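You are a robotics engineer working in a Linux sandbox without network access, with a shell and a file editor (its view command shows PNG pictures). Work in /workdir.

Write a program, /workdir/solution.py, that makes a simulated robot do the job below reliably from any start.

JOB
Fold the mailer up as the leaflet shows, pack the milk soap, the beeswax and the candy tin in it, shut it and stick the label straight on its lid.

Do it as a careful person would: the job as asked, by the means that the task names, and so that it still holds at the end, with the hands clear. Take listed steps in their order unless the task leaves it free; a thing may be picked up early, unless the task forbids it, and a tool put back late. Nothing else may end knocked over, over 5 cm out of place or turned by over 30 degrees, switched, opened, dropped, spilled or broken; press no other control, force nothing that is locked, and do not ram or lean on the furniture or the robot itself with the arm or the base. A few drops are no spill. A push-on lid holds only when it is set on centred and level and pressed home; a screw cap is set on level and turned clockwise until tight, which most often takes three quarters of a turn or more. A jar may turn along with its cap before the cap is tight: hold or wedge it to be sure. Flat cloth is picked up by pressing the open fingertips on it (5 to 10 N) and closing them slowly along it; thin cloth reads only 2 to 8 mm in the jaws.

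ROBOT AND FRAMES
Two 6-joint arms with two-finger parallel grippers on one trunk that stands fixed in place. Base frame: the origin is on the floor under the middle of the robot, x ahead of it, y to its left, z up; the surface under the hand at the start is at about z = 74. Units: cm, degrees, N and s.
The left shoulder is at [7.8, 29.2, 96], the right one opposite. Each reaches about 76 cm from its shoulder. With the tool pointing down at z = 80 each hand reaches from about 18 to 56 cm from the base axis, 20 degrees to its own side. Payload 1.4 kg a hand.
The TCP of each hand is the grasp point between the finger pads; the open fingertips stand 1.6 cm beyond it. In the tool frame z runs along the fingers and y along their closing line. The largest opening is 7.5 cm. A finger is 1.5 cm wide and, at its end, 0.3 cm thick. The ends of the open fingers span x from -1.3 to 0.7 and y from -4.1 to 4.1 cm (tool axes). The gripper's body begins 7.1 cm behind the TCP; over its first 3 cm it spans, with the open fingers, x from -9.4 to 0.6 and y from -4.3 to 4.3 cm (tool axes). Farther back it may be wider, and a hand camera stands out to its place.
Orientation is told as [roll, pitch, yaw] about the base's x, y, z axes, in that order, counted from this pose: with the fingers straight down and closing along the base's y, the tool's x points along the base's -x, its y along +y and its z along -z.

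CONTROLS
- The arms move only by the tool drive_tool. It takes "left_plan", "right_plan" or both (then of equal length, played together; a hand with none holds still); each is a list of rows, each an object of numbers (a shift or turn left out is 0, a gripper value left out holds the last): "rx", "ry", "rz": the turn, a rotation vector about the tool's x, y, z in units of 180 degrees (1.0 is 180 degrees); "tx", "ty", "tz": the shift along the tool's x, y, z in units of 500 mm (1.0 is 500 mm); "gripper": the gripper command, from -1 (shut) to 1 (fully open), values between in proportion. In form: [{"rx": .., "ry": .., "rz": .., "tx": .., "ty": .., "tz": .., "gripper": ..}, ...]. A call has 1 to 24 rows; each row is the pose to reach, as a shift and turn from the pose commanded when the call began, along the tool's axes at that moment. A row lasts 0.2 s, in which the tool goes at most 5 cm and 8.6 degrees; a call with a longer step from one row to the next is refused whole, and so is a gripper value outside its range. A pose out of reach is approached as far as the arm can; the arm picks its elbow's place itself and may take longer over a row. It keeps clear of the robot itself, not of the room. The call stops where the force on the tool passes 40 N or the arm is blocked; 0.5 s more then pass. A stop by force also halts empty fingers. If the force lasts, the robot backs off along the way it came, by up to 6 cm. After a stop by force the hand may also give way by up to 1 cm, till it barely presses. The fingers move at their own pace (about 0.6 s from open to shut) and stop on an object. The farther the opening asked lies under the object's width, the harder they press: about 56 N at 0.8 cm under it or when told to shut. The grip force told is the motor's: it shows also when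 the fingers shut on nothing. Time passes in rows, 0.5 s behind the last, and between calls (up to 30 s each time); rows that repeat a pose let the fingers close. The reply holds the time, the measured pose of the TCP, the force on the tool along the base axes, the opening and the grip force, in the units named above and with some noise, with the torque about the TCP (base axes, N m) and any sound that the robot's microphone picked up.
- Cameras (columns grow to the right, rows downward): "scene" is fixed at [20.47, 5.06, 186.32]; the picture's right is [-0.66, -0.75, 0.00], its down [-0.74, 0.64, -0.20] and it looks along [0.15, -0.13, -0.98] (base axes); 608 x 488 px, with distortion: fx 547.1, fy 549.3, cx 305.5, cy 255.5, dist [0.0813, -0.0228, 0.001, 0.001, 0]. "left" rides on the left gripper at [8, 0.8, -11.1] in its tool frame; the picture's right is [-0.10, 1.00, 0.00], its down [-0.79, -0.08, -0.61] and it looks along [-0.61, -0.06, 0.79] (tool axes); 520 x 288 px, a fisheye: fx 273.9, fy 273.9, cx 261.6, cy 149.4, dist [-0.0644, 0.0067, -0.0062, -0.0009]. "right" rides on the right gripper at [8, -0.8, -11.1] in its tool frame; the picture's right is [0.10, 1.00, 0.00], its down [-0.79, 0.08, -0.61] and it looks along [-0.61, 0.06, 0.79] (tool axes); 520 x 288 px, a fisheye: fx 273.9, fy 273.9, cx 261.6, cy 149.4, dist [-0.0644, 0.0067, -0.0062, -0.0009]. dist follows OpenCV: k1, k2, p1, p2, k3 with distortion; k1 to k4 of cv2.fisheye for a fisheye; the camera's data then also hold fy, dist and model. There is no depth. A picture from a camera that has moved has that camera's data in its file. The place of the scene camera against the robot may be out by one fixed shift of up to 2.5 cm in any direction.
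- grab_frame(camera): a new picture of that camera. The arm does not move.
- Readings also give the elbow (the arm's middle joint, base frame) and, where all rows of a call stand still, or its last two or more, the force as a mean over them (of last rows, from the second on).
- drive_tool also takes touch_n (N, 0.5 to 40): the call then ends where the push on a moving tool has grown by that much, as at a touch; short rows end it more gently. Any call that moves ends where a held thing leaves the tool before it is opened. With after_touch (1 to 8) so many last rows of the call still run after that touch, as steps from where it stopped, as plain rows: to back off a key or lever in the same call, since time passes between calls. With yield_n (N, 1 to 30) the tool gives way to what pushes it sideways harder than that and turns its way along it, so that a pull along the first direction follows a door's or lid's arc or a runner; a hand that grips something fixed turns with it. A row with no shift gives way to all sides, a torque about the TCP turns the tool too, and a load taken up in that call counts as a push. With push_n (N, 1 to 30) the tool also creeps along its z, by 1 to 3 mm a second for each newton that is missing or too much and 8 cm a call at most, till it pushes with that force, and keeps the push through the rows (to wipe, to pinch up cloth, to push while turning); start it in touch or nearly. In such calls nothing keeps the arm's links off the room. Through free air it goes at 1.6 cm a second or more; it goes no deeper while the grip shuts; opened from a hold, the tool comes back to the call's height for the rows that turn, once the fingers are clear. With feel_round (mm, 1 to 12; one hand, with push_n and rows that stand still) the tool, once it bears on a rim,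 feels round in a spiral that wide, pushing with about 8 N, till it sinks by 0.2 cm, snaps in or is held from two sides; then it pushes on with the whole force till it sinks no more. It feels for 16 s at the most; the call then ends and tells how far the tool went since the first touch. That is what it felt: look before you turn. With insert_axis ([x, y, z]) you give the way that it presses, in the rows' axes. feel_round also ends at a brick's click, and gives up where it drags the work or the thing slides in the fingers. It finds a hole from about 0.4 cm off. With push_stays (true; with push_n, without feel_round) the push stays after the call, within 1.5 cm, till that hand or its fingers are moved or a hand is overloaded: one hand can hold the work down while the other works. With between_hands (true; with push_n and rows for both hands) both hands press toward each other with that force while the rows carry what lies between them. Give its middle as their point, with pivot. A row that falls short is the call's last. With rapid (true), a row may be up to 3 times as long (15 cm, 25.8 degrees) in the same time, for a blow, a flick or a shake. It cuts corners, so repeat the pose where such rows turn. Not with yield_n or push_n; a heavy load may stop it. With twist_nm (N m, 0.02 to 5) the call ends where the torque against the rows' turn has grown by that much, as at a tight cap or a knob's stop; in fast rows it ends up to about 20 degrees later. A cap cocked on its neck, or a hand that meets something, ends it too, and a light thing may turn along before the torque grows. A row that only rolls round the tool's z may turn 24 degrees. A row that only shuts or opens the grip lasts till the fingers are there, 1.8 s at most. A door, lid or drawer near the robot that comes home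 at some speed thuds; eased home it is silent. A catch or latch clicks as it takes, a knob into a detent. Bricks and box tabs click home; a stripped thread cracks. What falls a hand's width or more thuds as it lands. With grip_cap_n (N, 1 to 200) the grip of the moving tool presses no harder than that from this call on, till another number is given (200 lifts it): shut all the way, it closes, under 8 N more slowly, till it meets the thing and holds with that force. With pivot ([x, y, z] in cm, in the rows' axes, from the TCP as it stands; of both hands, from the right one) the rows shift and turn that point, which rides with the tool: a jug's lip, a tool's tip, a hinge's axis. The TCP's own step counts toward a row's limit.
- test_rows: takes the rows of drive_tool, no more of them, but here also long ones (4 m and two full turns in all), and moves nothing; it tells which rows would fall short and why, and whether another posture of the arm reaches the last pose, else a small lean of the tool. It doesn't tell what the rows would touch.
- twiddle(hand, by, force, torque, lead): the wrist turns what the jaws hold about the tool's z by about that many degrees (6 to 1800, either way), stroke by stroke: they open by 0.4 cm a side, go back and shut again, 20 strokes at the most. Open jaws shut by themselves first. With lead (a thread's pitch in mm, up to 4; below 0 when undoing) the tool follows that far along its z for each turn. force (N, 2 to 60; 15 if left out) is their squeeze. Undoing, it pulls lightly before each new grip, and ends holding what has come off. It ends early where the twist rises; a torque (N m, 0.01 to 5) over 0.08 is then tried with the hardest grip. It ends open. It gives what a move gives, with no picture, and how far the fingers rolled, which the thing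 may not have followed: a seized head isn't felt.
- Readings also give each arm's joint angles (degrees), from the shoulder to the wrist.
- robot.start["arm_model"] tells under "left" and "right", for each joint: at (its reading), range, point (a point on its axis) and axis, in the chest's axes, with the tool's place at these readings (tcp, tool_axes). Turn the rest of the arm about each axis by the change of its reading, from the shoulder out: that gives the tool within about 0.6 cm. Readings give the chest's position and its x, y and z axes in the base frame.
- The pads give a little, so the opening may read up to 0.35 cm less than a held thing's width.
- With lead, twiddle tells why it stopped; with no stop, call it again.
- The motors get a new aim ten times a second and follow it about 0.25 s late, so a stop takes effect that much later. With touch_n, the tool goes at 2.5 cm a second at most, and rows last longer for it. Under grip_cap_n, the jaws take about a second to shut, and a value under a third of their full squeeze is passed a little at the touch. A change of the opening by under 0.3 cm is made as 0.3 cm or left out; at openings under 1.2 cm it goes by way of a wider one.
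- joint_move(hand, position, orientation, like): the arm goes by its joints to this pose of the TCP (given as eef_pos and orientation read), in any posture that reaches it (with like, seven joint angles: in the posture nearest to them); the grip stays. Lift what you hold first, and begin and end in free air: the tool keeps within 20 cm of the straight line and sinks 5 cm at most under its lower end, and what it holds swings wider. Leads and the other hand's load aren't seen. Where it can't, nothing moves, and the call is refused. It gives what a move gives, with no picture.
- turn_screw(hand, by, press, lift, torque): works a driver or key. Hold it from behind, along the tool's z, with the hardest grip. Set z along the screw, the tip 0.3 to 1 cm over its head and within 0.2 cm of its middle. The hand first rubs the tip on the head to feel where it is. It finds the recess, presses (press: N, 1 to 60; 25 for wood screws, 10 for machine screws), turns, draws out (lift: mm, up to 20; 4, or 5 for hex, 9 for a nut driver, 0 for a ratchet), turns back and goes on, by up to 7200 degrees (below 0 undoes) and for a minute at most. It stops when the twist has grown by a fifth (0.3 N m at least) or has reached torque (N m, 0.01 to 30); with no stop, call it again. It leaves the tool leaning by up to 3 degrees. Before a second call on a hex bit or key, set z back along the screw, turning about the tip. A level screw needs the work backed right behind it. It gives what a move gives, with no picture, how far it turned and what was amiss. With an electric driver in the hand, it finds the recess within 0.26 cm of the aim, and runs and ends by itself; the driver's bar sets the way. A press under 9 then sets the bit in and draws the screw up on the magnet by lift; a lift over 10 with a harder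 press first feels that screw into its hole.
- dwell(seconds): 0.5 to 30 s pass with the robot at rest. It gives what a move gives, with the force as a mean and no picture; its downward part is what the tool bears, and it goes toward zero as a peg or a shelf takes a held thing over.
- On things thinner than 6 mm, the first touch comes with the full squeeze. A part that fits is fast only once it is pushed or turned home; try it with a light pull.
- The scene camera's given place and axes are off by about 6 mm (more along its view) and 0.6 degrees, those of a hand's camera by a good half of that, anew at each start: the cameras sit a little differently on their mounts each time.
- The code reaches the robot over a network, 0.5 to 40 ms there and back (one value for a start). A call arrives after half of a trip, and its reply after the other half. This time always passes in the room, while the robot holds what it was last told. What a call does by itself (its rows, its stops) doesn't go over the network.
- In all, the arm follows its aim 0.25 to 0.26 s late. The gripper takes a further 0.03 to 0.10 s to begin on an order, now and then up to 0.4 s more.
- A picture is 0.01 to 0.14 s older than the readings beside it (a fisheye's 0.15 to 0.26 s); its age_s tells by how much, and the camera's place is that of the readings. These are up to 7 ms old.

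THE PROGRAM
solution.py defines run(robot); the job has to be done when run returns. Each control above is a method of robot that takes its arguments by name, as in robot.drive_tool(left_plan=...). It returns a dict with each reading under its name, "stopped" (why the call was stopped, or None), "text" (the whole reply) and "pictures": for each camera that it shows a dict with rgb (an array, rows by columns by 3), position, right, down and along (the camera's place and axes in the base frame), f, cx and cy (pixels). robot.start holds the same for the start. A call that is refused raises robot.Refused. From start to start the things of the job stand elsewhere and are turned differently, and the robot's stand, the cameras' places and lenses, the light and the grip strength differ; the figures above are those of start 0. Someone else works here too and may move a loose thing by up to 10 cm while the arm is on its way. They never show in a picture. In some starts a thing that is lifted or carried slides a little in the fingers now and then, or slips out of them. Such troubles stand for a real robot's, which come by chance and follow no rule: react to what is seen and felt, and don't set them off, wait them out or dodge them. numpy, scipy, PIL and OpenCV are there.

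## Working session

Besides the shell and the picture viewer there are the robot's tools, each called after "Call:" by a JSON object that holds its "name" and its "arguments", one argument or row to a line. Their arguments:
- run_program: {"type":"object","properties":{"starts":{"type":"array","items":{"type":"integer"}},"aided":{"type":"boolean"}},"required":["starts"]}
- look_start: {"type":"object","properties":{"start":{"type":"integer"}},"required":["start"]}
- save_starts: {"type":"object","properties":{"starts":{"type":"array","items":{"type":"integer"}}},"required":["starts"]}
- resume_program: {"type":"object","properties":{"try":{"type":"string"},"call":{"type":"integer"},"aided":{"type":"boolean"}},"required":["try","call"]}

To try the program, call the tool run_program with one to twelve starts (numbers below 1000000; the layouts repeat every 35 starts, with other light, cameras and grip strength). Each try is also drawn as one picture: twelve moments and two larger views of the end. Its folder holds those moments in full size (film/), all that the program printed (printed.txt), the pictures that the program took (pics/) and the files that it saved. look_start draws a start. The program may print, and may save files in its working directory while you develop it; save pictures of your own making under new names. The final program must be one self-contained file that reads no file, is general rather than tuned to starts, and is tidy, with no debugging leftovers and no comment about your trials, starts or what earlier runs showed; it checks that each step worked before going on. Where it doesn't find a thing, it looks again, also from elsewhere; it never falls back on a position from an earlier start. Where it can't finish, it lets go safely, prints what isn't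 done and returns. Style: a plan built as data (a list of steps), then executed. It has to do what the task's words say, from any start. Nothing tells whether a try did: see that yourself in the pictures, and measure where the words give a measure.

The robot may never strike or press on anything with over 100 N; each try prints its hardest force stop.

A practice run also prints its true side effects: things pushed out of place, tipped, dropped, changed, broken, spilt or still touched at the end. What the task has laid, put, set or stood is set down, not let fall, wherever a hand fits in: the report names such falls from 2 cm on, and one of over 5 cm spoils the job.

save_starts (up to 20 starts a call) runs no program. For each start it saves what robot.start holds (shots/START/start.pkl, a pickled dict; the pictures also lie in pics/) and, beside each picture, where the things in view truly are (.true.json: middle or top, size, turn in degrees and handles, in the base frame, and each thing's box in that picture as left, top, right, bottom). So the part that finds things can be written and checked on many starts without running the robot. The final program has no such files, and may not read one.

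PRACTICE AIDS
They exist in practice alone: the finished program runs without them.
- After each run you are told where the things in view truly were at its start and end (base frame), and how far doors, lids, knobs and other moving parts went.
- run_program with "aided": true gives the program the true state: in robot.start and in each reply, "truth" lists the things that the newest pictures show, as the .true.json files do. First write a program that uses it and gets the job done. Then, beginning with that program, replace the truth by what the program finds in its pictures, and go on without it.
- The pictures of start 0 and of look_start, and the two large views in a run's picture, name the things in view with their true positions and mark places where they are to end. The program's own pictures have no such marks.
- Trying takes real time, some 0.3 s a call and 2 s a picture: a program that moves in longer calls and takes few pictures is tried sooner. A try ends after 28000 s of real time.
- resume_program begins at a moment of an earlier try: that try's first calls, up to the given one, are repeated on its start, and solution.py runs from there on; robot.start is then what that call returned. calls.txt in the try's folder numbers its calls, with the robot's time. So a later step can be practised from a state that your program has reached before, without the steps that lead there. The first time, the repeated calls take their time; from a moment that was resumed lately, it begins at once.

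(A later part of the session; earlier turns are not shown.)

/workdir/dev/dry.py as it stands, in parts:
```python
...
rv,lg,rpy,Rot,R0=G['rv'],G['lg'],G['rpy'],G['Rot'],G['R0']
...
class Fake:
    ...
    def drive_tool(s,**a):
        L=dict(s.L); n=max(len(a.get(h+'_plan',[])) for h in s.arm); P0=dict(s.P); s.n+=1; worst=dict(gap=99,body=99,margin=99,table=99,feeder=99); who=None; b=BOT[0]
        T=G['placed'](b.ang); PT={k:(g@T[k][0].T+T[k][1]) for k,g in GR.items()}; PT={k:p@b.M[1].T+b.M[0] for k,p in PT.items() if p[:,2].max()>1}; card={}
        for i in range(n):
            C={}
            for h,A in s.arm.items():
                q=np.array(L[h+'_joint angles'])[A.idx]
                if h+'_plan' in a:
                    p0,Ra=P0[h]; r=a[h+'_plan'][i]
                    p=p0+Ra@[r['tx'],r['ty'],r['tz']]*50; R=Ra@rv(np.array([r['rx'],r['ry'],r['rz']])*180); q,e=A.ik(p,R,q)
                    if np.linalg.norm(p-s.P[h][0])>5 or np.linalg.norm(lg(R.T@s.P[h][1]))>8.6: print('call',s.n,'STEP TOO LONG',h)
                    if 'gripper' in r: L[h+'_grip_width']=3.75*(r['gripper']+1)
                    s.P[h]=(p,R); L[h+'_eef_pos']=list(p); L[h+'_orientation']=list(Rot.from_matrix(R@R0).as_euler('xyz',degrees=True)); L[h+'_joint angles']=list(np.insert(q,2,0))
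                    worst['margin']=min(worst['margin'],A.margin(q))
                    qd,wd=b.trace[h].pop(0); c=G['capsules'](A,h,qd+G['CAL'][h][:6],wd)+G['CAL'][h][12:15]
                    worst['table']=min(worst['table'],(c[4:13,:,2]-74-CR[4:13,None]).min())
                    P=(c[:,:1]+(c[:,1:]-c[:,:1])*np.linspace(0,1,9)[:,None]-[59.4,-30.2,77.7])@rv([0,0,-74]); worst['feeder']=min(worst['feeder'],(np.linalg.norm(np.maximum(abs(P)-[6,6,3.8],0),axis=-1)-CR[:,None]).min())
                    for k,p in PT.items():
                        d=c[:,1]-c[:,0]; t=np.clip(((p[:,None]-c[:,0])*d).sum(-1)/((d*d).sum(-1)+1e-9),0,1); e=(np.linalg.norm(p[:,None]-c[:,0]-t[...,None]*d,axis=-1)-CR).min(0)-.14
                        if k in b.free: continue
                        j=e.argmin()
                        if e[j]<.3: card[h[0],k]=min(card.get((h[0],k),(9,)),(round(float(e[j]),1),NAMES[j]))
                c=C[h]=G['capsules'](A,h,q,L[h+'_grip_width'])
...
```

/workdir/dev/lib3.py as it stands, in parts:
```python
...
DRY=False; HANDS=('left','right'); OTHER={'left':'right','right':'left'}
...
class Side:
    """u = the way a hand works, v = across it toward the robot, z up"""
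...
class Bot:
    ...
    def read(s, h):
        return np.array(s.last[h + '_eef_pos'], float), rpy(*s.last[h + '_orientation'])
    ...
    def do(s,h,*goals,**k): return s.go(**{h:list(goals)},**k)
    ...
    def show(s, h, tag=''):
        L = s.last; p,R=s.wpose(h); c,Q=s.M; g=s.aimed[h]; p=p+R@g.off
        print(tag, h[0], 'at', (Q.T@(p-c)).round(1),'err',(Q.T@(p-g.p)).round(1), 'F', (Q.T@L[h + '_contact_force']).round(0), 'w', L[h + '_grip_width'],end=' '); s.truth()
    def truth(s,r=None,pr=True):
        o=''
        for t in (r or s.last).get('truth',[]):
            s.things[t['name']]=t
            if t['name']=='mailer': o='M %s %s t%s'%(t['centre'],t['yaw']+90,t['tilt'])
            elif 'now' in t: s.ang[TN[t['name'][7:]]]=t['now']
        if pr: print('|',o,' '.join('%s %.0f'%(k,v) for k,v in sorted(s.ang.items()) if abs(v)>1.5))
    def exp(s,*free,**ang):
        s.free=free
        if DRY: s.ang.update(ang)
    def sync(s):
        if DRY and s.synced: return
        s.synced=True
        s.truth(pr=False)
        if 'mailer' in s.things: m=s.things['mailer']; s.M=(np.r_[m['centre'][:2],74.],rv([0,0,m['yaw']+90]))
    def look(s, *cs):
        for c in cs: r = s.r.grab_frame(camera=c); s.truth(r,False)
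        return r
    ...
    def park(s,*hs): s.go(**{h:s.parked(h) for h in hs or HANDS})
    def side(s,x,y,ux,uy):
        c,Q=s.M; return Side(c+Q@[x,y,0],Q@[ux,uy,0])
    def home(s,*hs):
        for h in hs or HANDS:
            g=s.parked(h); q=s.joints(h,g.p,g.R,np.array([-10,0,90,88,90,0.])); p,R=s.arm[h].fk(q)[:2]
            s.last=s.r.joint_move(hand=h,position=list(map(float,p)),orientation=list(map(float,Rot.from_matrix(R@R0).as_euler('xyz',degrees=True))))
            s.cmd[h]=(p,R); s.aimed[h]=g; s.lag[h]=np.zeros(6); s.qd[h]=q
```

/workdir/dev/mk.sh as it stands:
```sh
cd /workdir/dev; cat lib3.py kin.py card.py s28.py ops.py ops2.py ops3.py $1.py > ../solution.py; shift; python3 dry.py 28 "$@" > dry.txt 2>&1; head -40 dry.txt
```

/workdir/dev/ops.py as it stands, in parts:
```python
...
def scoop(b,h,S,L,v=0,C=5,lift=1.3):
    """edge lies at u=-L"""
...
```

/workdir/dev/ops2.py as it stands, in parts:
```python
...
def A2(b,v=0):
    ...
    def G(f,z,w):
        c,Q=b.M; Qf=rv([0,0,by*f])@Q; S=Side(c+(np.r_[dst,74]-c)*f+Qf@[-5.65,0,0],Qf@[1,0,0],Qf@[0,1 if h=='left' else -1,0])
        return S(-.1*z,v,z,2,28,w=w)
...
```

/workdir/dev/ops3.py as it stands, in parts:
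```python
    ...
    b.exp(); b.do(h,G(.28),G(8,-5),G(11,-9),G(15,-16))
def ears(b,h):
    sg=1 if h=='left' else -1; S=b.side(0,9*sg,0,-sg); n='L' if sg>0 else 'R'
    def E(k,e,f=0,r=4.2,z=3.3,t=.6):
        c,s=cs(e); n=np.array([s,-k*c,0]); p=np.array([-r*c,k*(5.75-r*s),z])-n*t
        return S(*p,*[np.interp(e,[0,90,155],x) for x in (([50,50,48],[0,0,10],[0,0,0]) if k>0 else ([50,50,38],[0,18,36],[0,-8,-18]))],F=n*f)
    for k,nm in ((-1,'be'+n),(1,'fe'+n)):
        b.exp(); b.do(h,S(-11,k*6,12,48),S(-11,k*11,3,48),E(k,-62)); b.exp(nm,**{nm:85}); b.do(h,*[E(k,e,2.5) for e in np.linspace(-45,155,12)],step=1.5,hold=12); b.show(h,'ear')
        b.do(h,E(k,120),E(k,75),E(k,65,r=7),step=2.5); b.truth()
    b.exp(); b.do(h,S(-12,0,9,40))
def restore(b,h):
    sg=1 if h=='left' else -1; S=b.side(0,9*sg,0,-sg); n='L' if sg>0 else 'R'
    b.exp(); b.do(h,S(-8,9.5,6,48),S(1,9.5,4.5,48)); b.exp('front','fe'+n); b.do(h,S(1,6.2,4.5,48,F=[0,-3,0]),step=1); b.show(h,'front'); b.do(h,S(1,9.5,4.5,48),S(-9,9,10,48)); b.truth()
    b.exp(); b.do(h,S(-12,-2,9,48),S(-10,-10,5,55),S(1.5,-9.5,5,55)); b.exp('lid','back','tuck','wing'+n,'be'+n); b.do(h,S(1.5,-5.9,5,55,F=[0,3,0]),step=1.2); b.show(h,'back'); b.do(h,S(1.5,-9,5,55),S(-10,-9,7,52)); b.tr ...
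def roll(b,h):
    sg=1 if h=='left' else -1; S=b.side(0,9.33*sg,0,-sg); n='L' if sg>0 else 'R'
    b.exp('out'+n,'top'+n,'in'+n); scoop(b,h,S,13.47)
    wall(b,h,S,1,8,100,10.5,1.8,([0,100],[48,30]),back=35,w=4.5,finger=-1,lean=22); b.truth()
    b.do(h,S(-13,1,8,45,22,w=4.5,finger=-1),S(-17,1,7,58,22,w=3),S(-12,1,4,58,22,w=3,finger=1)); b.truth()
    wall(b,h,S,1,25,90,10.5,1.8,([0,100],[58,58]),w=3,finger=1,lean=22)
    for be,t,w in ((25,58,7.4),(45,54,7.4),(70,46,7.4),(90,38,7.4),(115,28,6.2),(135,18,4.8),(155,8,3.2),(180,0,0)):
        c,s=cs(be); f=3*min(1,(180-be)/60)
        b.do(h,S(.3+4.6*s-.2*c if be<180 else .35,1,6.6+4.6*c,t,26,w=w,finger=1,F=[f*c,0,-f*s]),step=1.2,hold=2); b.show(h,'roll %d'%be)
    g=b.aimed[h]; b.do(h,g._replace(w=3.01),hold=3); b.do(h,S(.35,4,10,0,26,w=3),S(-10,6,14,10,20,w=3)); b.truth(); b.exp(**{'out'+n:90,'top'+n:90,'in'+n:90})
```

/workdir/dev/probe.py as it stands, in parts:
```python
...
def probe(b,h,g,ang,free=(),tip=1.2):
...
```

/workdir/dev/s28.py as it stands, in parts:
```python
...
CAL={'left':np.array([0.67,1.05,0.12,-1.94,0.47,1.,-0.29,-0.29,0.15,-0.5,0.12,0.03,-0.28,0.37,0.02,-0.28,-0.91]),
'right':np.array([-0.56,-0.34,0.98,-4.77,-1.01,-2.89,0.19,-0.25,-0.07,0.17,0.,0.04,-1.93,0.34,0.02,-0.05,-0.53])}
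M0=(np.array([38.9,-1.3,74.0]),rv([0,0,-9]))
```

Call:
{"name": "resume_program", "arguments": {
  "try": "035_start28",
  "call": 64,
  "aided": true
}}

```text
start 28: the program ran to its end; ended at 310 s after 73 calls; force stops 0; side effects: none; picture: runs/036_start28/film.png
truly, at the start (base frame, cm): mailer middle [38.9, -1.3, 74.1], turned -99.0 degrees; milk soap middle [42.3, 24.6, 75.0], turned -20.0 degrees; mailer inside top [39.3, -1.3, 74.3], turned -99.0 degrees; beeswax middle [56.7, 21.8, 74.8], turned -180.0 degrees; candy tin middle [59.3, 37.0, 74.9], turned -98.0 degrees; label middle [55.8, -31.3, 81.5], turned -74.0 degrees; mailer right inner wall middle [35.9, -20.8, 74.1], turned to 0.0 degrees (shut 90.0, open 0.0); mailer right wall top middle [36.5, -17.3, 74.1], turned to 0.0 degrees (shut 90.0, open 0.0); mailer right outer wall middle [37.0, -13.7, 74.1], turned to -0.0 degrees (shut 90.0, open 0.0); label feeder middle [59.4, -30.2, 77.7], turned -74.0 degrees; mailer right front ear middle [28.5, -11.3, 74.1], turned to -0.0 degrees (shut 90.0, open 0.0); mailer right back ear middle [45.8, -14.0, 74.1], turned to 0.0 degrees (shut 90.0, open 0.0)
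truly, at the end (base frame, cm): mailer middle [39.2, 9.6, 74.1], turned -91.0 degrees; milk soap middle [35.9, 35.1, 75.0], turned -3.0 degrees; mailer inside top [39.6, 9.5, 74.3], turned -91.0 degrees; beeswax middle [56.2, 25.0, 74.8], turned 166.0 degrees; candy tin middle [59.3, 37.0, 74.9], turned -98.0 degrees; label middle [55.8, -31.3, 81.5], turned -74.0 degrees; mailer left inner wall middle [39.5, 29.3, 74.2], turned to 0.1 degrees (shut 90.0, open 0.0); mailer left wall top middle [39.4, 25.7, 74.2], turned to 0.1 degrees (shut 90.0, open 0.0); mailer left front ear middle [35.5, 18.6, 77.7], turned to 90.2 degrees (shut 90.0, open 0.0); mailer left lid wing middle [47.2, 20.0, 86.0], turned to 0.1 degrees (shut 90.0, open 0.0); mailer left outer wall middle [39.4, 22.2, 74.2], turned to 0.3 degrees (shut 90.0, open 0.0); mailer left back ear middle [44.6, 20.8, 77.4], turned to 23.7 degrees (shut 90.0, open 0.0); mailer front wall middle [32.8, 9.7, 77.3], turned to 78.2 degrees (shut 90.0, open 0.0); mailer tuck flap middle [48.5, 9.4, 94.2], turned to 1.3 degrees (shut 90.0, open 0.0); label feeder middle [59.4, -30.2, 77.7], turned -74.0 degrees; mailer lid middle [47.0, 9.4, 85.9], turned to -0.5 degrees (shut 90.0, open 0.0)
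truly, parts that move: mailer right inner wall turns from 90 (shut) to 0 (open) degrees: 0 at the start, 0 to 114.8 on the way, 57 at the end; mailer right wall top turns from 90 (shut) to 0 (open) degrees: 0 at the start, 0 to 60.4 on the way, 26.9 at the end; mailer right outer wall turns from 90 (shut) to 0 (open) degrees: -0 at the start, -0 to 92.1 on the way, 47.9 at the end; mailer right front ear turns from 90 (shut) to 0 (open) degrees: -0 at the start, -25.3 to 171 on the way, 92.6 at the end; mailer right back ear turns from 90 (shut) to 0 (open) degrees: 0 at the start, -25.7 to 147.3 on the way, 82.8 at the end; mailer left back ear turns from 90 (shut) to 0 (open) degrees: 0 at the start, -25.7 to 23.7 on the way, 23.7 at the end; mailer left wall top turns from 90 (shut) to 0 (open) degrees: 0.1 at the start, 0 to 0.1 on the way, 0.1 at the end; mailer left outer wall turns from 90 (shut) to 0 (open) degrees: 0 at the start, 0 to 0.7 on the way, 0.3 at the end
 80 beL 24 beR 83 feL 96 feR 93 front 79 inR 63 outR 52 topR 29
walk -0.2 l at [-0.9 20.5  1.8] err [-1.6 -2.1  0.5] F [1. 0. 0.] w 3.81 | M [39.1, 9.4, 74.1] 0.0 t0 back 80 beL 24 beR 83 feL 96 feR 93 front 79 inR 63 outR 52 topR 29
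in l at [-0.4 21.3  1.2] err [-0.4 -0.  -0. ] F [-2. -2.  1.] w 3.81 | M [39.1, 9.4, 74.1] 0.0 t0 back 80 beL 24 beR 83 feL 96 feR 93 front 79 inR 63 outR 52 topR 29
wall 100 l at [-1.4  7.1 10.5] err [-0.4 -0.8 -0. ] F [-1.  0. -0.] w 4.51 | M [39.1, 9.4, 74.1] 0.0 t0 back 80 beL 24 beR 83 feL 96 feR 93 front 79 inR 63 outR 52 topR 29
| M [39.1, 9.4, 74.1] 0.0 t0 back 80 beL 24 beR 83 feL 96 feR 93 front 79 inR 63 outR 52 topR 29
| M [39.1, 9.4, 74.1] 0.0 t0 back 80 beL 24 beR 83 feL 96 feR 93 front 78 inR 63 outR 51 topR 29
wall 90 l at [-1.6  9.5 10.6] err [-0.6 -0.3 -0. ] F [ 1.  1. -0.] w 3.02 | M [39.1, 9.4, 74.1] 0.0 t0 back 80 beL 24 beR 83 feL 96 feR 93 front 78 inR 63 outR 51 topR 29
roll 25 l at [-1.9  6.9 10.1] err [-0.9 -0.3 -0.6] F [0. 1. 0.] w 7.42 | M [39.1, 9.4, 74.1] 0.0 t0 back 80 beL 24 beR 83 feL 96 feR 93 front 78 inR 63 outR 51 topR 29
roll 45 l at [-1.9  5.8  9. ] err [-0.9 -0.1 -0.9] F [ 1.  1. -1.] w 7.42 | M [39.1, 9.4, 74.1] 0.0 t0 back 80 beL 24 beR 83 feL 96 feR 93 front 78 inR 63 outR 51 topR 29
roll 70 l at [-2.1  5.1  6.8] err [-1.1  0.3 -1.4] F [1. 1. 0.] w 7.42 | M [39.1, 9.4, 74.1] 0.0 t0 back 80 beL 24 beR 83 feL 96 feR 93 front 78 inR 63 outR 51 topR 29
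roll 90 l at [-2.   5.1  5.1] err [-1.   0.7 -1.5] F [ 0.  1. -1.] w 7.42 | M [39.1, 9.4, 74.1] 0.0 t0 back 80 beL 24 beR 83 feL 96 feR 93 front 78 inR 63 outR 51 topR 29
roll 115 l at [-2.1  6.   3.1] err [-1.1  1.2 -1.6] F [ 0.  0. -0.] w 6.19 | M [39.1, 9.4, 74.1] 0.0 t0 back 80 beL 24 beR 83 feL 96 feR 93 front 78 inR 63 outR 51 topR 29
roll 135 l at [-2.   6.9  2.3] err [-1.   1.3 -1.1] F [ 0.  0. -0.] w 4.82 | M [39.1, 9.4, 74.1] 0.0 t0 back 80 beL 24 beR 83 feL 96 feR 93 front 78 inR 63 outR 51 topR 29
roll 155 l at [-1.6  7.8  1.8] err [-0.6  0.9 -0.6] F [-0.  0.  1.] w 3.16 | M [39.1, 9.4, 74.1] 0.0 t0 back 80 beL 24 beR 83 feL 92 feR 93 front 78 inR 63 outR 51 topR 29
roll 180 l at [-1.5  9.1  1.8] err [-0.5  0.1 -0.2] F [-2.  1.  1.] w 0.22 | M [39.1, 9.6, 74.1] -1.0 t0 back 80 beL 24 beR 83 feL 90 feR 93 front 78 inR 62 outR 51 topR 29
| M [39.1, 9.6, 74.1] -1.0 t0 back 80 beL 24 beR 83 feL 90 feR 93 front 78 inR 62 outR 51 topR 29
| M [39.2, 9.6, 74.1] -1.0 t0 back 80 beL 24 beR 83 feL 90 feR 93 front 78 inR 62 outR 51 topR 29
```

```bash
cd /workdir; cat runs/036_start28/printed.txt | cut -c1-200 | sed 's/ | M \[[^]]*\]/ |/' | head -24
```

```text
| M [38.8, 9.6, 74.1] 0.0 t0 beL -11 feL -10 front 86
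ear r at [ 4.6 -4.8  4.8] err [1.1 0.6 1.5] F [-1. -1.  0.] w 0.0 | 0.0 t0 back 66 beL -11 beR 147 feL -10 feR -10 front 83
| M [38.8, 9.5, 74.1] 0.0 t0 back 66 beL -11 beR 83 feL -10 feR -10 front 83
ear r at [-4.7 -5.1  3.2] err [-1.3  0.3 -0.1] F [ 2.  1. -0.] w 0.0 | 0.0 t0 back 66 beL -11 beR 83 feL -10 feR 171 front 83
| M [38.9, 9.7, 74.1] 0.0 t0 back 66 beL -11 beR 83 feL -10 feR 95 front 83
front r at [-6.1 -8.3  4.5] err [ 0.1 -0.3  0. ] F [-6. -3.  2.] w 0.0 | 5.0 t0 back 66 beL -11 beR 83 feL -10 feR 96 front 84
| M [39.6, 10.2, 74.1] 5.0 t0 back 66 beL -11 beR 83 feL -10 feR 95 front 83
back r at [ 4.2 -7.4  4. ] err [-1.7  0.1 -1. ] F [ 5. -0. -2.] w 0.0 | 5.0 t0 back 68 beL -11 beR 100 feL -10 feR 95 front 83
| M [39.8, 10.3, 74.1] 6.0 t0 back 68 beL -11 beR 100 feL -10 feR 95 front 83
walk 1.2 r at [  0.5 -21.    2.3] err [-0.2  1.6  1. ] F [ 1.  0. -0.] w 3.84 | 6.0 t0 back 68 beL -11 beR 100 feL -10 feR 95 front 83 inR 5 outR 10 topR 6
in r at [ -0.1 -21.4   1. ] err [-0.1 -0.1 -0.2] F [-2.  0.  1.] w 3.84 | 6.0 t0 back 68 beL -11 beR 100 feL -10 feR 95 front 83 inR 3 outR 5 topR 4
wall 100 r at [-1.2 -7.7 10.7] err [-0.2  0.2  0.1] F [-1. -3. -0.] w 4.54 | 6.0 t0 back 68 beL -11 beR 92 feL -10 feR 96 front 83 inR 8 outR 91 topR 9
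| M [39.8, 10.3, 74.1] 6.0 t0 back 68 beL -11 beR 92 feL -10 feR 95 front 83 outR 44
| M [39.8, 10.3, 74.1] 6.0 t0 back 68 beL -11 beR 92 feL -10 feR 95 front 83 outR 44
wall 90 r at [-1.1 -9.5 11. ] err [-0.1  0.3  0.3] F [-1. -2.  1.] w 3.0 | 6.0 t0 back 68 beL -11 beR 88 feL -10 feR 95 front 83 inR 2 outR 87 topR 3
roll 25 r at [-1.4 -7.1 10.7] err [-0.4  0.2 -0.1] F [ 0. -2.  2.] w 7.39 | 6.0 t0 back 68 beL -11 beR 95 feL -10 feR 106 front 83 inR 12 outR 92 topR 14
roll 45 r at [-1.5 -5.7  9.6] err [-0.5  0.2 -0.2] F [-2. -2.  2.] w 7.42 | 6.0 t0 back 68 beL -11 beR 98 feL -10 feR 106 front 83 inR 14 outR 92 topR 35
roll 70 r at [-1.5 -4.7  8. ] err [-0.5  0.  -0.2] F [-0. -2.  1.] w 7.42 | 6.0 t0 back 68 beL -11 beR 104 feL -10 feR 106 front 83 inR 15 outR 92 topR 60
roll 90 r at [-1.3 -4.4  6.6] err [-0.3  0.1  0. ] F [-1. -1.  3.] w 7.42 | 6.0 t0 back 68 beL -11 beR 104 feL -10 feR 105 front 83 inR 36 outR 92 topR 60
roll 115 r at [-1.  -4.8  4.8] err [-0.  -0.1  0.1] F [-2. -1.  4.] w 6.16 | 6.0 t0 back 68 beL -11 beR 97 feL -10 feR 100 front 83 inR 81 outR 91 topR 43
roll 135 r at [-0.7 -5.1  4.2] err [0.3 0.6 0.9] F [-1. -0.  4.] w 4.82 | 6.0 t0 back 67 beL -11 beR 90 feL -10 feR 95 front 83 inR 90 outR 89 topR 41
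roll 155 r at [-0.8 -5.8  3.8] err [0.2 1.1 1.3] F [-4. -4.  9.] w 3.58 | 6.0 t0 back 67 beL -11 beR 89 feL -10 feR 93 front 83 inR 108 outR 89 topR 32
roll 180 r at [-0.7 -7.5  3.4] err [0.3 1.4 1.4] F [-3. -2.  5.] w 3.02 | 6.0 t0 back 68 beL -11 beR 90 feL -10 feR 93 front 83 inR 115 outR 90 topR 32
  >> ['stopped in row 4 (right hand): the held thing left the tool; the commanded pose is now the measured one']
```

```bash
cd /workdir/dev
python3 - <<'E'
s=open('ops3.py').read()
i=s.index('def ears')
s='''def wallgrip(b,h,M,z=3.8,w=0,F=Z3,v=4):
    c,Q=M; return Side(c+Q@[-5.65,0,0],Q@[1,0,0],Q@[0,1 if h=='left' else -1,0])(0,v,z,0,28,w=w,F=F)
def grab(b,h,dst=None,by=0,f=18):
    c,Q=b.M; G=lambda *a,**k:wallgrip(b,h,*a,**k); g=G(b.M,11,4)
    b.exp(); b.do(h,g._replace(p=g.p+Q@[-2,5 if h=='left' else -5,4]),g,G(b.M,3.8,4)); b.exp('front'); b.do(h,G(b.M),hold=3); b.show(h,'pinch')
    if dst:
        at=lambda f:(c+(np.r_[dst,74]-c)*f,rv([0,0,by*f])@Q)
        b.do(h,*[G(at(f),4.6) for f in np.linspace(0,1,9)],step=1.5,turn=5); b.M=at(1)
    b.do(h,G(b.M),G(b.M,F=[0,0,-f]),step=.5); b.sync(); b.show(h,'held')
def release(b,h):
    g=b.aimed[h]._replace(F=Z3); b.exp('front'); b.do(h,g); b.do(h,g._replace(w=3),hold=2); g=b.aimed[h]; b.do(h,g._replace(p=g.p+UP*7),g._replace(p=g.p+b.M[1]@[-4,6 if h=='left' else -6,11]))
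'''+s[i:]
s=s.replace("""    b.exp(); b.do(h,S(-8,9.5,6,48),S(1,9.5,4.5,48)); b.exp('front','fe'+n); b.do(h,S(1,6.2,4.5,48,F=[0,-3,0]),step=1); b.show(h,'front'); b.do(h,S(1,9.5,4.5,48),S(-9,9,10,48)); b.truth()
""","")
s=s.replace("S(-10,-10,5,55),S(1.5,-9.5,5,55)","S(-10,-11,5,55),S(1.5,-10.3,5,55)").replace("b.exp(); b.do(h,S(-12,0,9,40))","b.exp(); b.do(h,S(-12,0,9,45))")
s=s.replace("g=b.aimed[h]; b.do(h,g._replace(w=3.01),hold=3);","b.last=b.r.drive_tool(**{h+'_plan':[dict(gripper=-.2)]}); b.aimed[h]=b.aimed[h]._replace(w=3);").replace("scoop(b,h,S,13.47)","scoop(b,h,S,13.47,1.5)")
open('ops3.py','w').write(s)
s=open('dry.py').read()
s=s.replace("r=a[h+'_plan'][i]","r={**dict.fromkeys(('tx','ty','tz','rx','ry','rz'),0),**a[h+'_plan'][i]}").replace("qd,wd=b.trace[h].pop(0)","qd,wd=b.trace[h].pop(0) if b.trace[h] else (b.qd[h],3)")
open('dry.py','w').write(s)
E
cat > e25.py <<'E'
def run(robot):
    b=Bot(robot,CAL,M0); b.home(); b.look('scene'); b.sync(); b.truth(); b.exp(front=88,back=88)
    grab(b,'left'); ears(b,'right'); restore(b,'right'); roll(b,'right'); release(b,'left'); b.park(); b.look('scene'); b.sync(); b.truth()
    if b.ang['inR']<80 and not DRY: return
    grab(b,'right',(39,3)); ears(b,'left'); roll(b,'left'); release(b,'right'); b.park(); b.look('scene'); b.truth()
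E
MD=38.8,9.6,0 sh mk.sh e25 5 33
```

```text
8 ears:289 r.slant>feR -0.3
9 ears:289 r.slant>beR -0.5; r.bodyS>wingR -0.6
10 ears:290 r.slant>beR -0.4; r.bodyS>wingR -0.6
31 roll:303 r.fin>feR -0.4; r.slant>beR -0.1
40 grab:279 r.slant>feR -0.5; r.fin>outR -0.4; r.slant>topR -0.5; r.slant>inR -0.5
46 ears:289 body 0.5; l.slant>feL -0.3
47 ears:289 l.bodyS>wingL -0.6; l.slant>beL -0.4
48 ears:290 l.slant>beL -0.5; l.bodyS>wingL -0.5
66 roll:303 l.fin>feL -0.5; l.slant>beL -0.2
dry ok, unreachable rows 0 time 156.8 calls 72
```

View /workdir/dev/v.jpg

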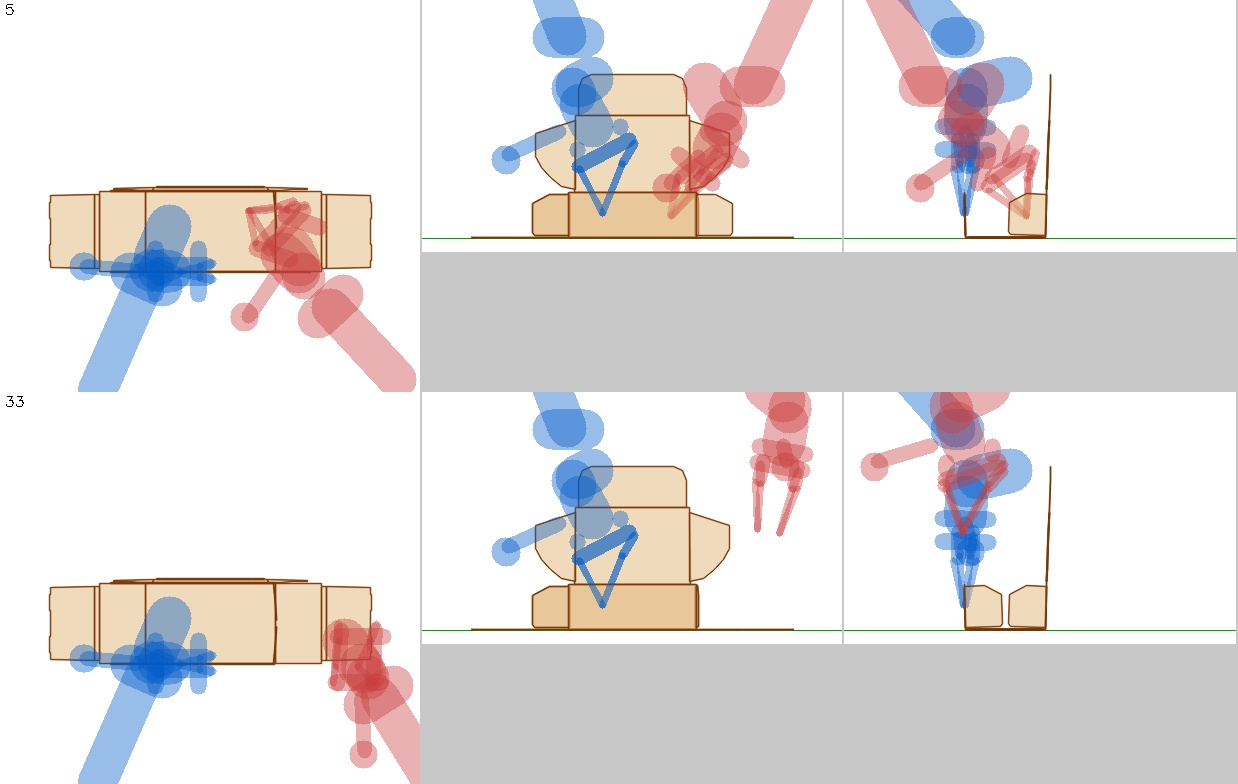

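Call:
{"name": "resume_program", "arguments": {
  "try": "035_start28",
  "call": 64,
  "aided": true
}}

```text
start 28: the program ran to its end; ended at 233 s after 41 calls; force stops 0; side effects: none; picture: runs/037_start28/film.png
truly, at the start (base frame, cm): mailer middle [38.9, -1.3, 74.1], turned -99.0 degrees; milk soap middle [42.3, 24.6, 75.0], turned -20.0 degrees; mailer inside top [39.3, -1.3, 74.3], turned -99.0 degrees; beeswax middle [56.7, 21.8, 74.8], turned -180.0 degrees; candy tin middle [59.3, 37.0, 74.9], turned -98.0 degrees; label middle [55.8, -31.3, 81.5], turned -74.0 degrees; mailer right inner wall middle [35.9, -20.8, 74.1], turned to 0.0 degrees (shut 90.0, open 0.0); mailer right wall top middle [36.5, -17.3, 74.1], turned to 0.0 degrees (shut 90.0, open 0.0); mailer right outer wall middle [37.0, -13.7, 74.1], turned to -0.0 degrees (shut 90.0, open 0.0); label feeder middle [59.4, -30.2, 77.7], turned -74.0 degrees; mailer right front ear middle [28.5, -11.3, 74.1], turned to -0.0 degrees (shut 90.0, open 0.0); mailer right back ear middle [45.8, -14.0, 74.1], turned to 0.0 degrees (shut 90.0, open 0.0)
truly, at the end (base frame, cm): mailer middle [38.6, 9.5, 74.1], turned -90.0 degrees; milk soap middle [35.6, 35.3, 75.0], turned -2.0 degrees; mailer inside top [39.0, 9.5, 74.3], turned -90.0 degrees; beeswax middle [56.2, 25.0, 74.8], turned 166.0 degrees; candy tin middle [59.3, 37.0, 74.9], turned -98.0 degrees; label middle [55.8, -31.3, 81.5], turned -74.0 degrees; mailer left inner wall middle [38.5, 29.2, 74.3], turned to -0.0 degrees (shut 90.0, open 0.0); mailer left front ear middle [32.2, 20.9, 77.2], turned to -10.5 degrees (shut 90.0, open 0.0); mailer left wall top middle [38.5, 25.7, 74.2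], turned to 0.0 degrees (shut 90.0, open 0.0); mailer left lid wing middle [47.8, 20.2, 85.6], turned to 0.1 degrees (shut 90.0, open 0.0); mailer left outer wall middle [38.5, 22.1, 74.2], turned to 0.6 degrees (shut 90.0, open 0.0); mailer left back ear middle [45.6, 21.0, 77.0], turned to -11.0 degrees (shut 90.0, open 0.0); mailer front wall middle [32.7, 9.4, 77.4], turned to 85.7 degrees (shut 90.0, open 0.0); label feeder middle [59.4, -30.2, 77.7], turned -74.0 degrees; mailer tuck flap middle [50.4, 9.6, 93.6], turned to 1.3 degrees (shut 90.0, open 0.0); mailer lid middle [47.9, 9.6, 85.6], turned to -0.7 degrees (shut 90.0, open 0.0)
truly, parts that move: mailer right inner wall turns from 90 (shut) to 0 (open) degrees: 0 at the start, 0 to 120.2 on the way, 61.8 at the end; mailer right wall top turns from 90 (shut) to 0 (open) degrees: 0 at the start, 0 to 61.4 on the way, 30.4 at the end; mailer right outer wall turns from 90 (shut) to 0 (open) degrees: -0 at the start, -0 to 90.5 on the way, 51 at the end; mailer right front ear turns from 90 (shut) to 0 (open) degrees: -0 at the start, -10.5 to 167.4 on the way, 92.3 at the end; mailer right back ear turns from 90 (shut) to 0 (open) degrees: 0 at the start, -11 to 147.7 on the way, 83 at the end; mailer left inner wall turns from 90 (shut) to 0 (open) degrees: 0 at the start, 0 to 0 on the way, -0 at the end; mailer left front ear turns from 90 (shut) to 0 (open) degrees: -10.5 at the start, -10.5 to -10.5 on the way, -10.5 at the end; mailer left wall top turns from 90 (shut) to 0 (open) degrees: 0.1 at the start, 0 to 0.1 on the way, 0 at the end
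  1.1] F [ 1. -1.  1.] w 3.81 | M [38.9, 9.9, 74.2] 4.0 t0 back 72 beL -11 beR 83 feL -10 feR 93 front 90 inR 5 outR 10 topR 6
in r at [ -1.6 -21.4   1. ] err [-0.1 -0.1 -0.2] F [-2. -1.  0.] w 3.81 | M [38.9, 9.9, 74.2] 4.0 t0 back 72 beL -11 beR 83 feL -10 feR 93 front 90 inR 4 outR 5 topR 4
wall 100 r at [-1.1 -7.8 10.7] err [-0.1  0.2  0.1] F [-2. -3.  0.] w 4.48 | M [38.9, 9.9, 74.2] 4.0 t0 back 72 beL -11 beR 91 feL -10 feR 93 front 90 inR 8 outR 90 topR 10
| M [38.9, 9.9, 74.2] 4.0 t0 back 72 beL -11 beR 83 feL -10 feR 93 front 90 outR 44
| M [38.9, 9.9, 74.2] 3.0 t0 back 72 beL -11 beR 83 feL -10 feR 93 front 90 outR 44
wall 90 r at [-1.3 -9.4 10.9] err [-0.3  0.4  0.3] F [-2. -2.  2.] w 2.97 | M [38.9, 9.9, 74.2] 3.0 t0 back 72 beL -11 beR 89 feL -10 feR 93 front 90 inR 2 outR 88 topR 3
roll 25 r at [-1.4 -7.1 10.9] err [-0.4  0.2  0.1] F [-0. -1.  2.] w 7.39 | M [38.9, 9.9, 74.2] 3.0 t0 back 72 beL -11 beR 92 feL -10 feR 93 front 90 inR 13 outR 90 topR 16
roll 45 r at [-1.4 -5.7  9.7] err [-0.4  0.2 -0.1] F [-1. -1.  0.] w 7.39 | M [38.9, 9.9, 74.2] 3.0 t0 back 72 beL -11 beR 94 feL -10 feR 93 front 90 inR 14 outR 90 topR 38
roll 70 r at [-1.4 -4.7  8. ] err [-0.4  0.1 -0.2] F [-1. -1.  1.] w 7.39 | M [38.9, 9.9, 74.2] 3.0 t0 back 72 beL -11 beR 100 feL -10 feR 93 front 90 inR 17 outR 90 topR 61
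roll 90 r at [-1.3 -4.6  6.3] err [-0.3 -0.2 -0.3] F [-0. -1.  3.] w 7.39 | M [38.9, 9.9, 74.1] 3.0 t0 back 72 beL -11 beR 99 feL -10 feR 93 front 90 inR 44 outR 90 topR 59
roll 115 r at [-1.1 -4.9  4.7] err [-0.1 -0.1  0. ] F [-1. -1.  2.] w 6.22 | M [38.9, 9.9, 74.1] 3.0 t0 back 72 beL -11 beR 95 feL -10 feR 93 front 90 inR 76 outR 90 topR 48
roll 135 r at [-0.7 -5.2  4.1] err [0.3 0.5 0.7] F [-1. -0.  4.] w 4.79 | M [38.9, 9.9, 74.1] 3.0 t0 back 72 beL -11 beR 89 feL -10 feR 93 front 90 inR 88 outR 88 topR 45
roll 155 r at [-0.7 -6.1  3.5] err [0.3 0.8 1.1] F [-3. -2.  9.] w 3.36 | M [38.9, 9.9, 74.1] 3.0 t0 back 72 beL -11 beR 89 feL -10 feR 93 front 90 inR 108 outR 89 topR 37
roll 180 r at [-0.7 -8.2  3.1] err [0.3 0.8 1.1] F [-1. -1.  3.] w 1.99 | M [38.9, 9.9, 74.1] 3.0 t0 back 72 beL -11 beR 90 feL -10 feR 92 front 90 inR 120 outR 90 topR 42
  >> ['stopped in row 4 (right hand): the held thing left the tool; the commanded pose is now the measured one']
| M [38.5, 9.3, 74.2] 0.0 t0 back 73 beL -11 beR 83 feL -10 feR 92 front 90 inR 62 outR 51 topR 30
| M [38.6, 9.5, 74.1] 0.0 t0 back 73 beL -11 beR 83 feL -10 feR 92 front 86 inR 62 outR 51 topR 30
```

```bash
cd /workdir; cat runs/037_start28/printed.txt | cut -c1-200 | sed 's/ | M \[[^]]*\]/ |/' | head -12
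```

```text
| M [38.8, 9.6, 74.1] 0.0 t0 beL -11 feL -10 front 86
pinch l at [-5.8  4.2  3.5] err [-0.2  0.2 -0.3] F [-0.  2.  0.] w 0.22 | 0.0 t0 back 79 beL -11 feL -10 feR -10 front 90
held l at [-5.6  4.5  3.4] err [-0.3  0.3 -0.4] F [-0.  3. 20.] w 0.22 | 1.0 t0 back 79 beL -11 feL -10 feR -10 front 90
ear r at [ 4.6 -4.9  4.7] err [1.2 0.5 1.4] F [-1. -2.  1.] w 0.0 | 1.0 t0 back 65 beL -11 beR 148 feL -10 feR -10 front 90
| M [38.5, 9.5, 74.2] 1.0 t0 back 65 beL -11 beR 83 feL -10 feR -10 front 90
ear r at [-4.4 -5.5  3. ] err [-0.9 -0.  -0.3] F [ 3. -0. -2.] w 0.0 | 1.0 t0 back 65 beL -11 beR 83 feL -10 feR 167 front 90
| M [38.5, 9.5, 74.2] 1.0 t0 back 65 beL -11 beR 83 feL -10 feR 93 front 90
back r at [ 5.4 -8.3  4.8] err [-0.5 -0.8 -0.2] F [ 6. -7.  0.] w 0.0 | 3.0 t0 back 79 beL -11 beR 91 feL -10 feR 93 front 90 wingR 4
| M [38.9, 9.9, 74.2] 4.0 t0 back 72 beL -11 beR 83 feL -10 feR 93 front 90
walk 1.3 r at [ -0.9 -21.    2.4] err [-0.1  1.6  1.1] F [ 1. -1.  1.] w 3.81 | 4.0 t0 back 72 beL -11 beR 83 feL -10 feR 93 front 90 inR 5 outR 10 topR 6
in r at [ -1.6 -21.4   1. ] err [-0.1 -0.1 -0.2] F [-2. -1.  0.] w 3.81 | 4.0 t0 back 72 beL -11 beR 83 feL -10 feR 93 front 90 inR 4 outR 5 topR 4
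wall 100 r at [-1.1 -7.8 10.7] err [-0.1  0.2  0.1] F [-2. -3.  0.] w 4.48 | 4.0 t0 back 72 beL -11 beR 91 feL -10 feR 93 front 90 inR 8 outR 90 topR 10
```

```bash
cd /workdir/dev; python3 - <<'E'
s=open('ops3.py').read()
i=s.index('def restore'); j=s.index('def roll')
s=s[:i]+'''def restore(b,h):
    sg=1 if h=='left' else -1; S=b.side(0,9*sg,0,-sg); n='L' if sg>0 else 'R'
    b.exp(back=65); b.do(h,S(-12,-2,9,48),S(-10,-14.5,7,50),S(2,-14.5,7,50)); b.exp('lid','back','tuck','wing'+n,'be'+n,back=88); b.do(h,S(2,-8,5.5,52),S(2,-6,5.5,52,F=[0,2.5,0]),step=1.5,hold=3); b.show(h,'back'); b.do(h,S(2,-8.5,5.5,52),S(-10,-9,7,52)); b.truth()
    if b.ang['back']<80 and not DRY: raise SystemExit
'''+s[j:]
s=s.replace("b.last=b.r.drive_tool(**{h+'_plan':[dict(gripper=-.2)]}); b.aimed[h]=b.aimed[h]._replace(w=3);","b.look(h); b.do(h,b.aimed[h]._replace(w=3),hold=2);")
open('ops3.py','w').write(s)
E
MD=38.8,9.6,0 sh mk.sh e25 | head; grep -n "" ../runs/037_start28/calls.txt | sed -n 64,84p | tr '\n' ';'
```

```text
8 ears:289 r.slant>feR -0.3
9 ears:289 r.slant>beR -0.5; r.bodyS>wingR -0.6
10 ears:290 r.slant>beR -0.4; r.bodyS>wingR -0.6
31 roll:304 r.fin>feR -0.4; r.slant>beR -0.1
32 roll:305 r.slant>feR -0.1; r.slant>beR 0.2
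40 grab:279 r.slant>feR -0.5; r.fin>outR -0.4; r.slant>topR -0.5; r.slant>inR -0.5
46 ears:289 body 0.5; l.slant>feL -0.3
47 ears:289 l.bodyS>wingL -0.6; l.slant>beL -0.4
48 ears:290 l.slant>beL -0.5; l.bodyS>wingL -0.5
66 roll:304 l.fin>feL -0.5; l.slant>beL -0.2
64:64 149.9 s grab_frame;65:65 150.7 s joint_move;66:66 151.4 s joint_move;67:67 151.4 s grab_frame;68:68 155.7 s drive_tool;69:69 157.6 s drive_tool;70:70 159.4 s drive_tool;71:71 163.1 s drive_tool;72:72 168.4 s drive_tool;73:73 169.7 s drive_tool;74:74 171.9 s drive_tool;75:75 174.4 s drive_tool;76:76 179.7 s drive_tool;77:77 181.5 s drive_tool;78:78 182.6 s drive_tool;79:79 184.5 s drive_tool;80:80 185.8 s drive_tool;81:81 187.3 s drive_tool;82:82 189.4 s drive_tool;83:83 190.6 s drive_tool;84:84 194.5 s drive_tool;
```

Call:
{"name": "resume_program", "arguments": {
  "try": "035_start28",
  "call": 64,
  "aided": true
}}

```text
start 28: the program ran to its end; ended at 316 s after 79 calls; force stops 0; side effects: none; picture: runs/038_start28/film.png
truly, at the start (base frame, cm): mailer middle [38.9, -1.3, 74.1], turned -99.0 degrees; milk soap middle [42.3, 24.6, 75.0], turned -20.0 degrees; mailer inside top [39.3, -1.3, 74.3], turned -99.0 degrees; beeswax middle [56.7, 21.8, 74.8], turned -180.0 degrees; candy tin middle [59.3, 37.0, 74.9], turned -98.0 degrees; label middle [55.8, -31.3, 81.5], turned -74.0 degrees; mailer right inner wall middle [35.9, -20.8, 74.1], turned to 0.0 degrees (shut 90.0, open 0.0); mailer right wall top middle [36.5, -17.3, 74.1], turned to 0.0 degrees (shut 90.0, open 0.0); mailer right outer wall middle [37.0, -13.7, 74.1], turned to -0.0 degrees (shut 90.0, open 0.0); label feeder middle [59.4, -30.2, 77.7], turned -74.0 degrees; mailer right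 front ear middle [28.5, -11.3, 74.1], turned to -0.0 degrees (shut 90.0, open 0.0); mailer right back ear middle [45.8, -14.0, 74.1], turned to 0.0 degrees (shut 90.0, open 0.0)
truly, at the end (base frame, cm): mailer middle [38.9, 2.8, 74.1], turned -89.0 degrees; milk soap middle [35.7, 35.0, 75.0], turned -5.0 degrees; mailer inside top [39.3, 2.9, 74.3], turned -89.0 degrees; beeswax middle [56.2, 25.0, 74.8], turned 166.0 degrees; candy tin middle [59.3, 37.0, 74.9], turned -98.0 degrees; label middle [55.8, -31.3, 81.5], turned -74.0 degrees; mailer left lid wing middle [45.8, 13.6, 86.1], turned to -1.5 degrees (shut 90.0, open 0.0); mailer left wall top middle [38.8, 11.9, 80.7], turned to 74.8 degrees (shut 90.0, open 0.0); mailer left front ear middle [35.7, 11.8, 77.2], turned to 89.5 degrees (shut 90.0, open 0.0); mailer left outer wall middle [38.8, 12.2, 77.4], turned to 89.8 degrees (shut 90.0, open 0.0); mailer left inner wall middle [38.8, 11.5, 77.6], turned to 104.3 degrees (shut 90.0, open 0.0); mailer left back ear middle [42.3, 11.9, 77.5], turned to 89.6 degrees (shut 90.0, open 0.0); label feeder middle [59.4, -30.2, 77.7], turned -74.0 degrees; mailer right lid wing middle [46.1, -7.6, 86.1], turned to 1.0 degrees (shut 90.0, open 0.0); mailer right wall top middle [39.1, -6.2, 80.7], turned to 75.5 degrees (shut 90.0, open 0.0); mailer right outer wall middle [39.1, -6.5, 77.4], turned to 89.7 degrees (shut 90.0, open 0.0)
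truly, parts that move: mailer right inner wall turns from 90 (shut) to 0 (open) degrees: 0 at the start, 0 to 104.5 on the way, 103.7 at the end; mailer right wall top turns from 90 (shut) to 0 (open) degrees: 0 at the start, 0 to 87.2 on the way, 75.5 at the end; mailer right outer wall turns from 90 (shut) to 0 (open) degrees: -0 at the start, -0 to 90.5 on the way, 89.7 at the end; mailer right front ear turns from 90 (shut) to 0 (open) degrees: -0 at the start, -10.5 to 167.4 on the way, 89.5 at the end; mailer right back ear turns from 90 (shut) to 0 (open) degrees: 0 at the start, -11 to 147.7 on the way, 89.5 at the end; mailer left inner wall turns from 90 (shut) to 0 (open) degrees: 0 at the start, 0 to 107.1 on the way, 104.3 at the end; mailer left front ear turns from 90 (shut) to 0 (open) degrees: -10.5 at the start, -10.5 to 170.5 on the way, 89.5 at the end; mailer left wall top turns from 90 (shut) to 0 (open) degrees: 0.1 at the start, 0 to 90.7 on the way, 74.8 at the end
M [38.9, 2.8, 74.2] 1.0 t0 back 83 beL 90 beR 90 feL 95 feR 90 front 91 inR 104 outR 90 topR 76
wall 100 l at [-0.9  7.8 10.6] err [ 0.1 -0.2  0.1] F [-1.  3.  0.] w 4.51 | M [38.9, 2.8, 74.1] 1.0 t0 back 83 beL 90 beR 90 feL 95 feR 90 front 91 inL 10 inR 104 outL 90 outR 90 topL 12 topR 76
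| M [38.9, 2.8, 74.2] 1.0 t0 back 83 beL 90 beR 90 feL 95 feR 90 front 91 inR 104 outL 44 outR 90 topR 76
| M [38.9, 2.8, 74.2] 1.0 t0 back 83 beL 90 beR 90 feL 95 feR 90 front 91 inR 104 outL 44 outR 90 topR 76
wall 90 l at [-1.3  9.5 10.8] err [-0.3 -0.3  0.1] F [ 1.  0. -2.] w 3.02 | M [38.9, 2.8, 74.2] 1.0 t0 back 83 beL 90 beR 90 feL 95 feR 90 front 91 inL 2 inR 104 outL 89 outR 90 topL 3 topR 76
roll 25 l at [-1.3  7.  10.9] err [-0.3 -0.3  0.1] F [0. 1. 4.] w 7.36 | M [38.9, 2.8, 74.1] 1.0 t0 back 83 beL 91 beR 90 feL 95 feR 90 front 91 inL 13 inR 104 outL 90 outR 90 topL 20 topR 76
roll 45 l at [-1.3  5.6  9.8] err [-0.3 -0.3 -0.1] F [-0.  1.  2.] w 7.36 | M [38.9, 2.8, 74.1] 1.0 t0 back 83 beL 91 beR 90 feL 95 feR 90 front 91 inL 14 inR 104 outL 90 outR 90 topL 40 topR 76
roll 70 l at [-1.3  4.6  7.8] err [-0.3 -0.1 -0.4] F [-0. -0.  0.] w 7.39 | M [38.9, 2.8, 74.1] 1.0 t0 back 83 beL 91 beR 90 feL 95 feR 90 front 91 inL 13 inR 104 outL 90 outR 90 topL 67 topR 76
roll 90 l at [-1.3  4.6  6.1] err [-0.3  0.2 -0.5] F [0. 1. 0.] w 7.39 | M [38.9, 2.8, 74.1] 1.0 t0 back 83 beL 90 beR 90 feL 95 feR 90 front 91 inL 20 inR 104 outL 90 outR 90 topL 82 topR 76
roll 115 l at [-1.2  5.2  4.3] err [-0.2  0.4 -0.3] F [-0.  1.  1.] w 6.19 | M [38.9, 2.8, 74.1] 1.0 t0 back 83 beL 90 beR 90 feL 95 feR 90 front 91 inL 39 inR 104 outL 90 outR 90 topL 87 topR 76
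roll 135 l at [-1.   5.7  3.2] err [-0.   0.1 -0.2] F [-1. -1.  2.] w 4.79 | M [38.9, 2.8, 74.1] 1.0 t0 back 83 beL 90 beR 90 feL 95 feR 90 front 91 inL 52 inR 104 outL 90 outR 90 topL 90 topR 76
roll 155 l at [-1.   6.5  2.7] err [ 0.  -0.4  0.2] F [-0.  0.  3.] w 3.19 | M [38.9, 2.8, 74.1] 1.0 t0 back 83 beL 90 beR 90 feL 95 feR 90 front 91 inL 63 inR 104 outL 90 outR 90 topL 91 topR 76
roll 180 l at [-1.   8.9  2.3] err [-0.  -0.1  0.3] F [-2.  2.  3.] w 0.84 | M [39.0, 2.8, 74.2] 1.0 t0 back 83 beL 90 beR 90 feL 90 feR 90 front 91 inL 107 inR 104 outL 90 outR 90 topL 73 topR 76
| M [39.0, 2.8, 74.2] 1.0 t0 back 84 beL 90 beR 90 feL 90 feR 90 front 91 inL 104 inR 104 outL 90 outR 90 topL 75 topR 76
| M [38.9, 2.8, 74.1] 1.0 t0 back 84 beL 90 beR 90 feL 90 feR 90 front 91 inL 104 inR 104 outL 90 outR 90 topL 75 topR 76
```

```bash
cd /workdir; cat runs/038_start28/printed.txt | cut -c1-200 | sed 's/ | M \[[^]]*\]/ |/' | head -12
```

```text
| M [38.8, 9.6, 74.1] 0.0 t0 beL -11 feL -10 front 86
pinch l at [-5.8  4.1  3.6] err [-0.2  0.1 -0.2] F [0. 1. 2.] w 0.22 | 1.0 t0 back 79 beL -11 feL -10 feR -10 front 90
held l at [-5.5  4.4  3.5] err [-0.3  0.3 -0.3] F [-0.  2. 19.] w 0.22 | 1.0 t0 back 79 beL -11 feL -10 feR -10 front 90
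ear r at [ 4.6 -4.9  4.8] err [1.2 0.5 1.5] F [-2. -2.  1.] w 0.0 | 1.0 t0 back 65 beL -11 beR 148 feL -10 feR -10 front 90
| M [38.5, 9.6, 74.2] 1.0 t0 back 65 beL -11 beR 83 feL -10 feR -10 front 90
ear r at [-4.3 -5.5  3. ] err [-0.9 -0.  -0.3] F [ 3. -1. -1.] w 0.0 | 1.0 t0 back 65 beL -11 beR 83 feL -10 feR 167 front 90
| M [38.5, 9.6, 74.2] 1.0 t0 back 65 beL -11 beR 83 feL -10 feR 93 front 90
UNREACHABLE right 0.5 [19.13 83.06 20.95 54.88 43.23 27.98]
back r at [ 6.3 -6.8  7.1] err [0.3 0.2 1.6] F [-2. -4.  2.] w 0.0 | 1.0 t0 back 92 beL -11 beR 83 feL -10 feR 93 front 90
| M [38.5, 9.6, 74.2] 1.0 t0 back 85 beL -11 beR 83 feL -10 feR 93 front 90
walk 0.7 r at [ -0.5 -21.7   2.1] err [0.3 0.9 0.8] F [ 0. -2.  1.] w 3.81 | 1.0 t0 back 85 beL -11 beR 83 feL -10 feR 93 front 90 inR 5 outR 7 topR 6
in r at [ -1.3 -21.5   1. ] err [ 0.2 -0.2 -0.2] F [-3. -0.  1.] w 3.81 | 1.0 t0 back 85 beL -11 beR 83 feL -10 feR 93 front 90 inR 4 outR 5 topR 4
```

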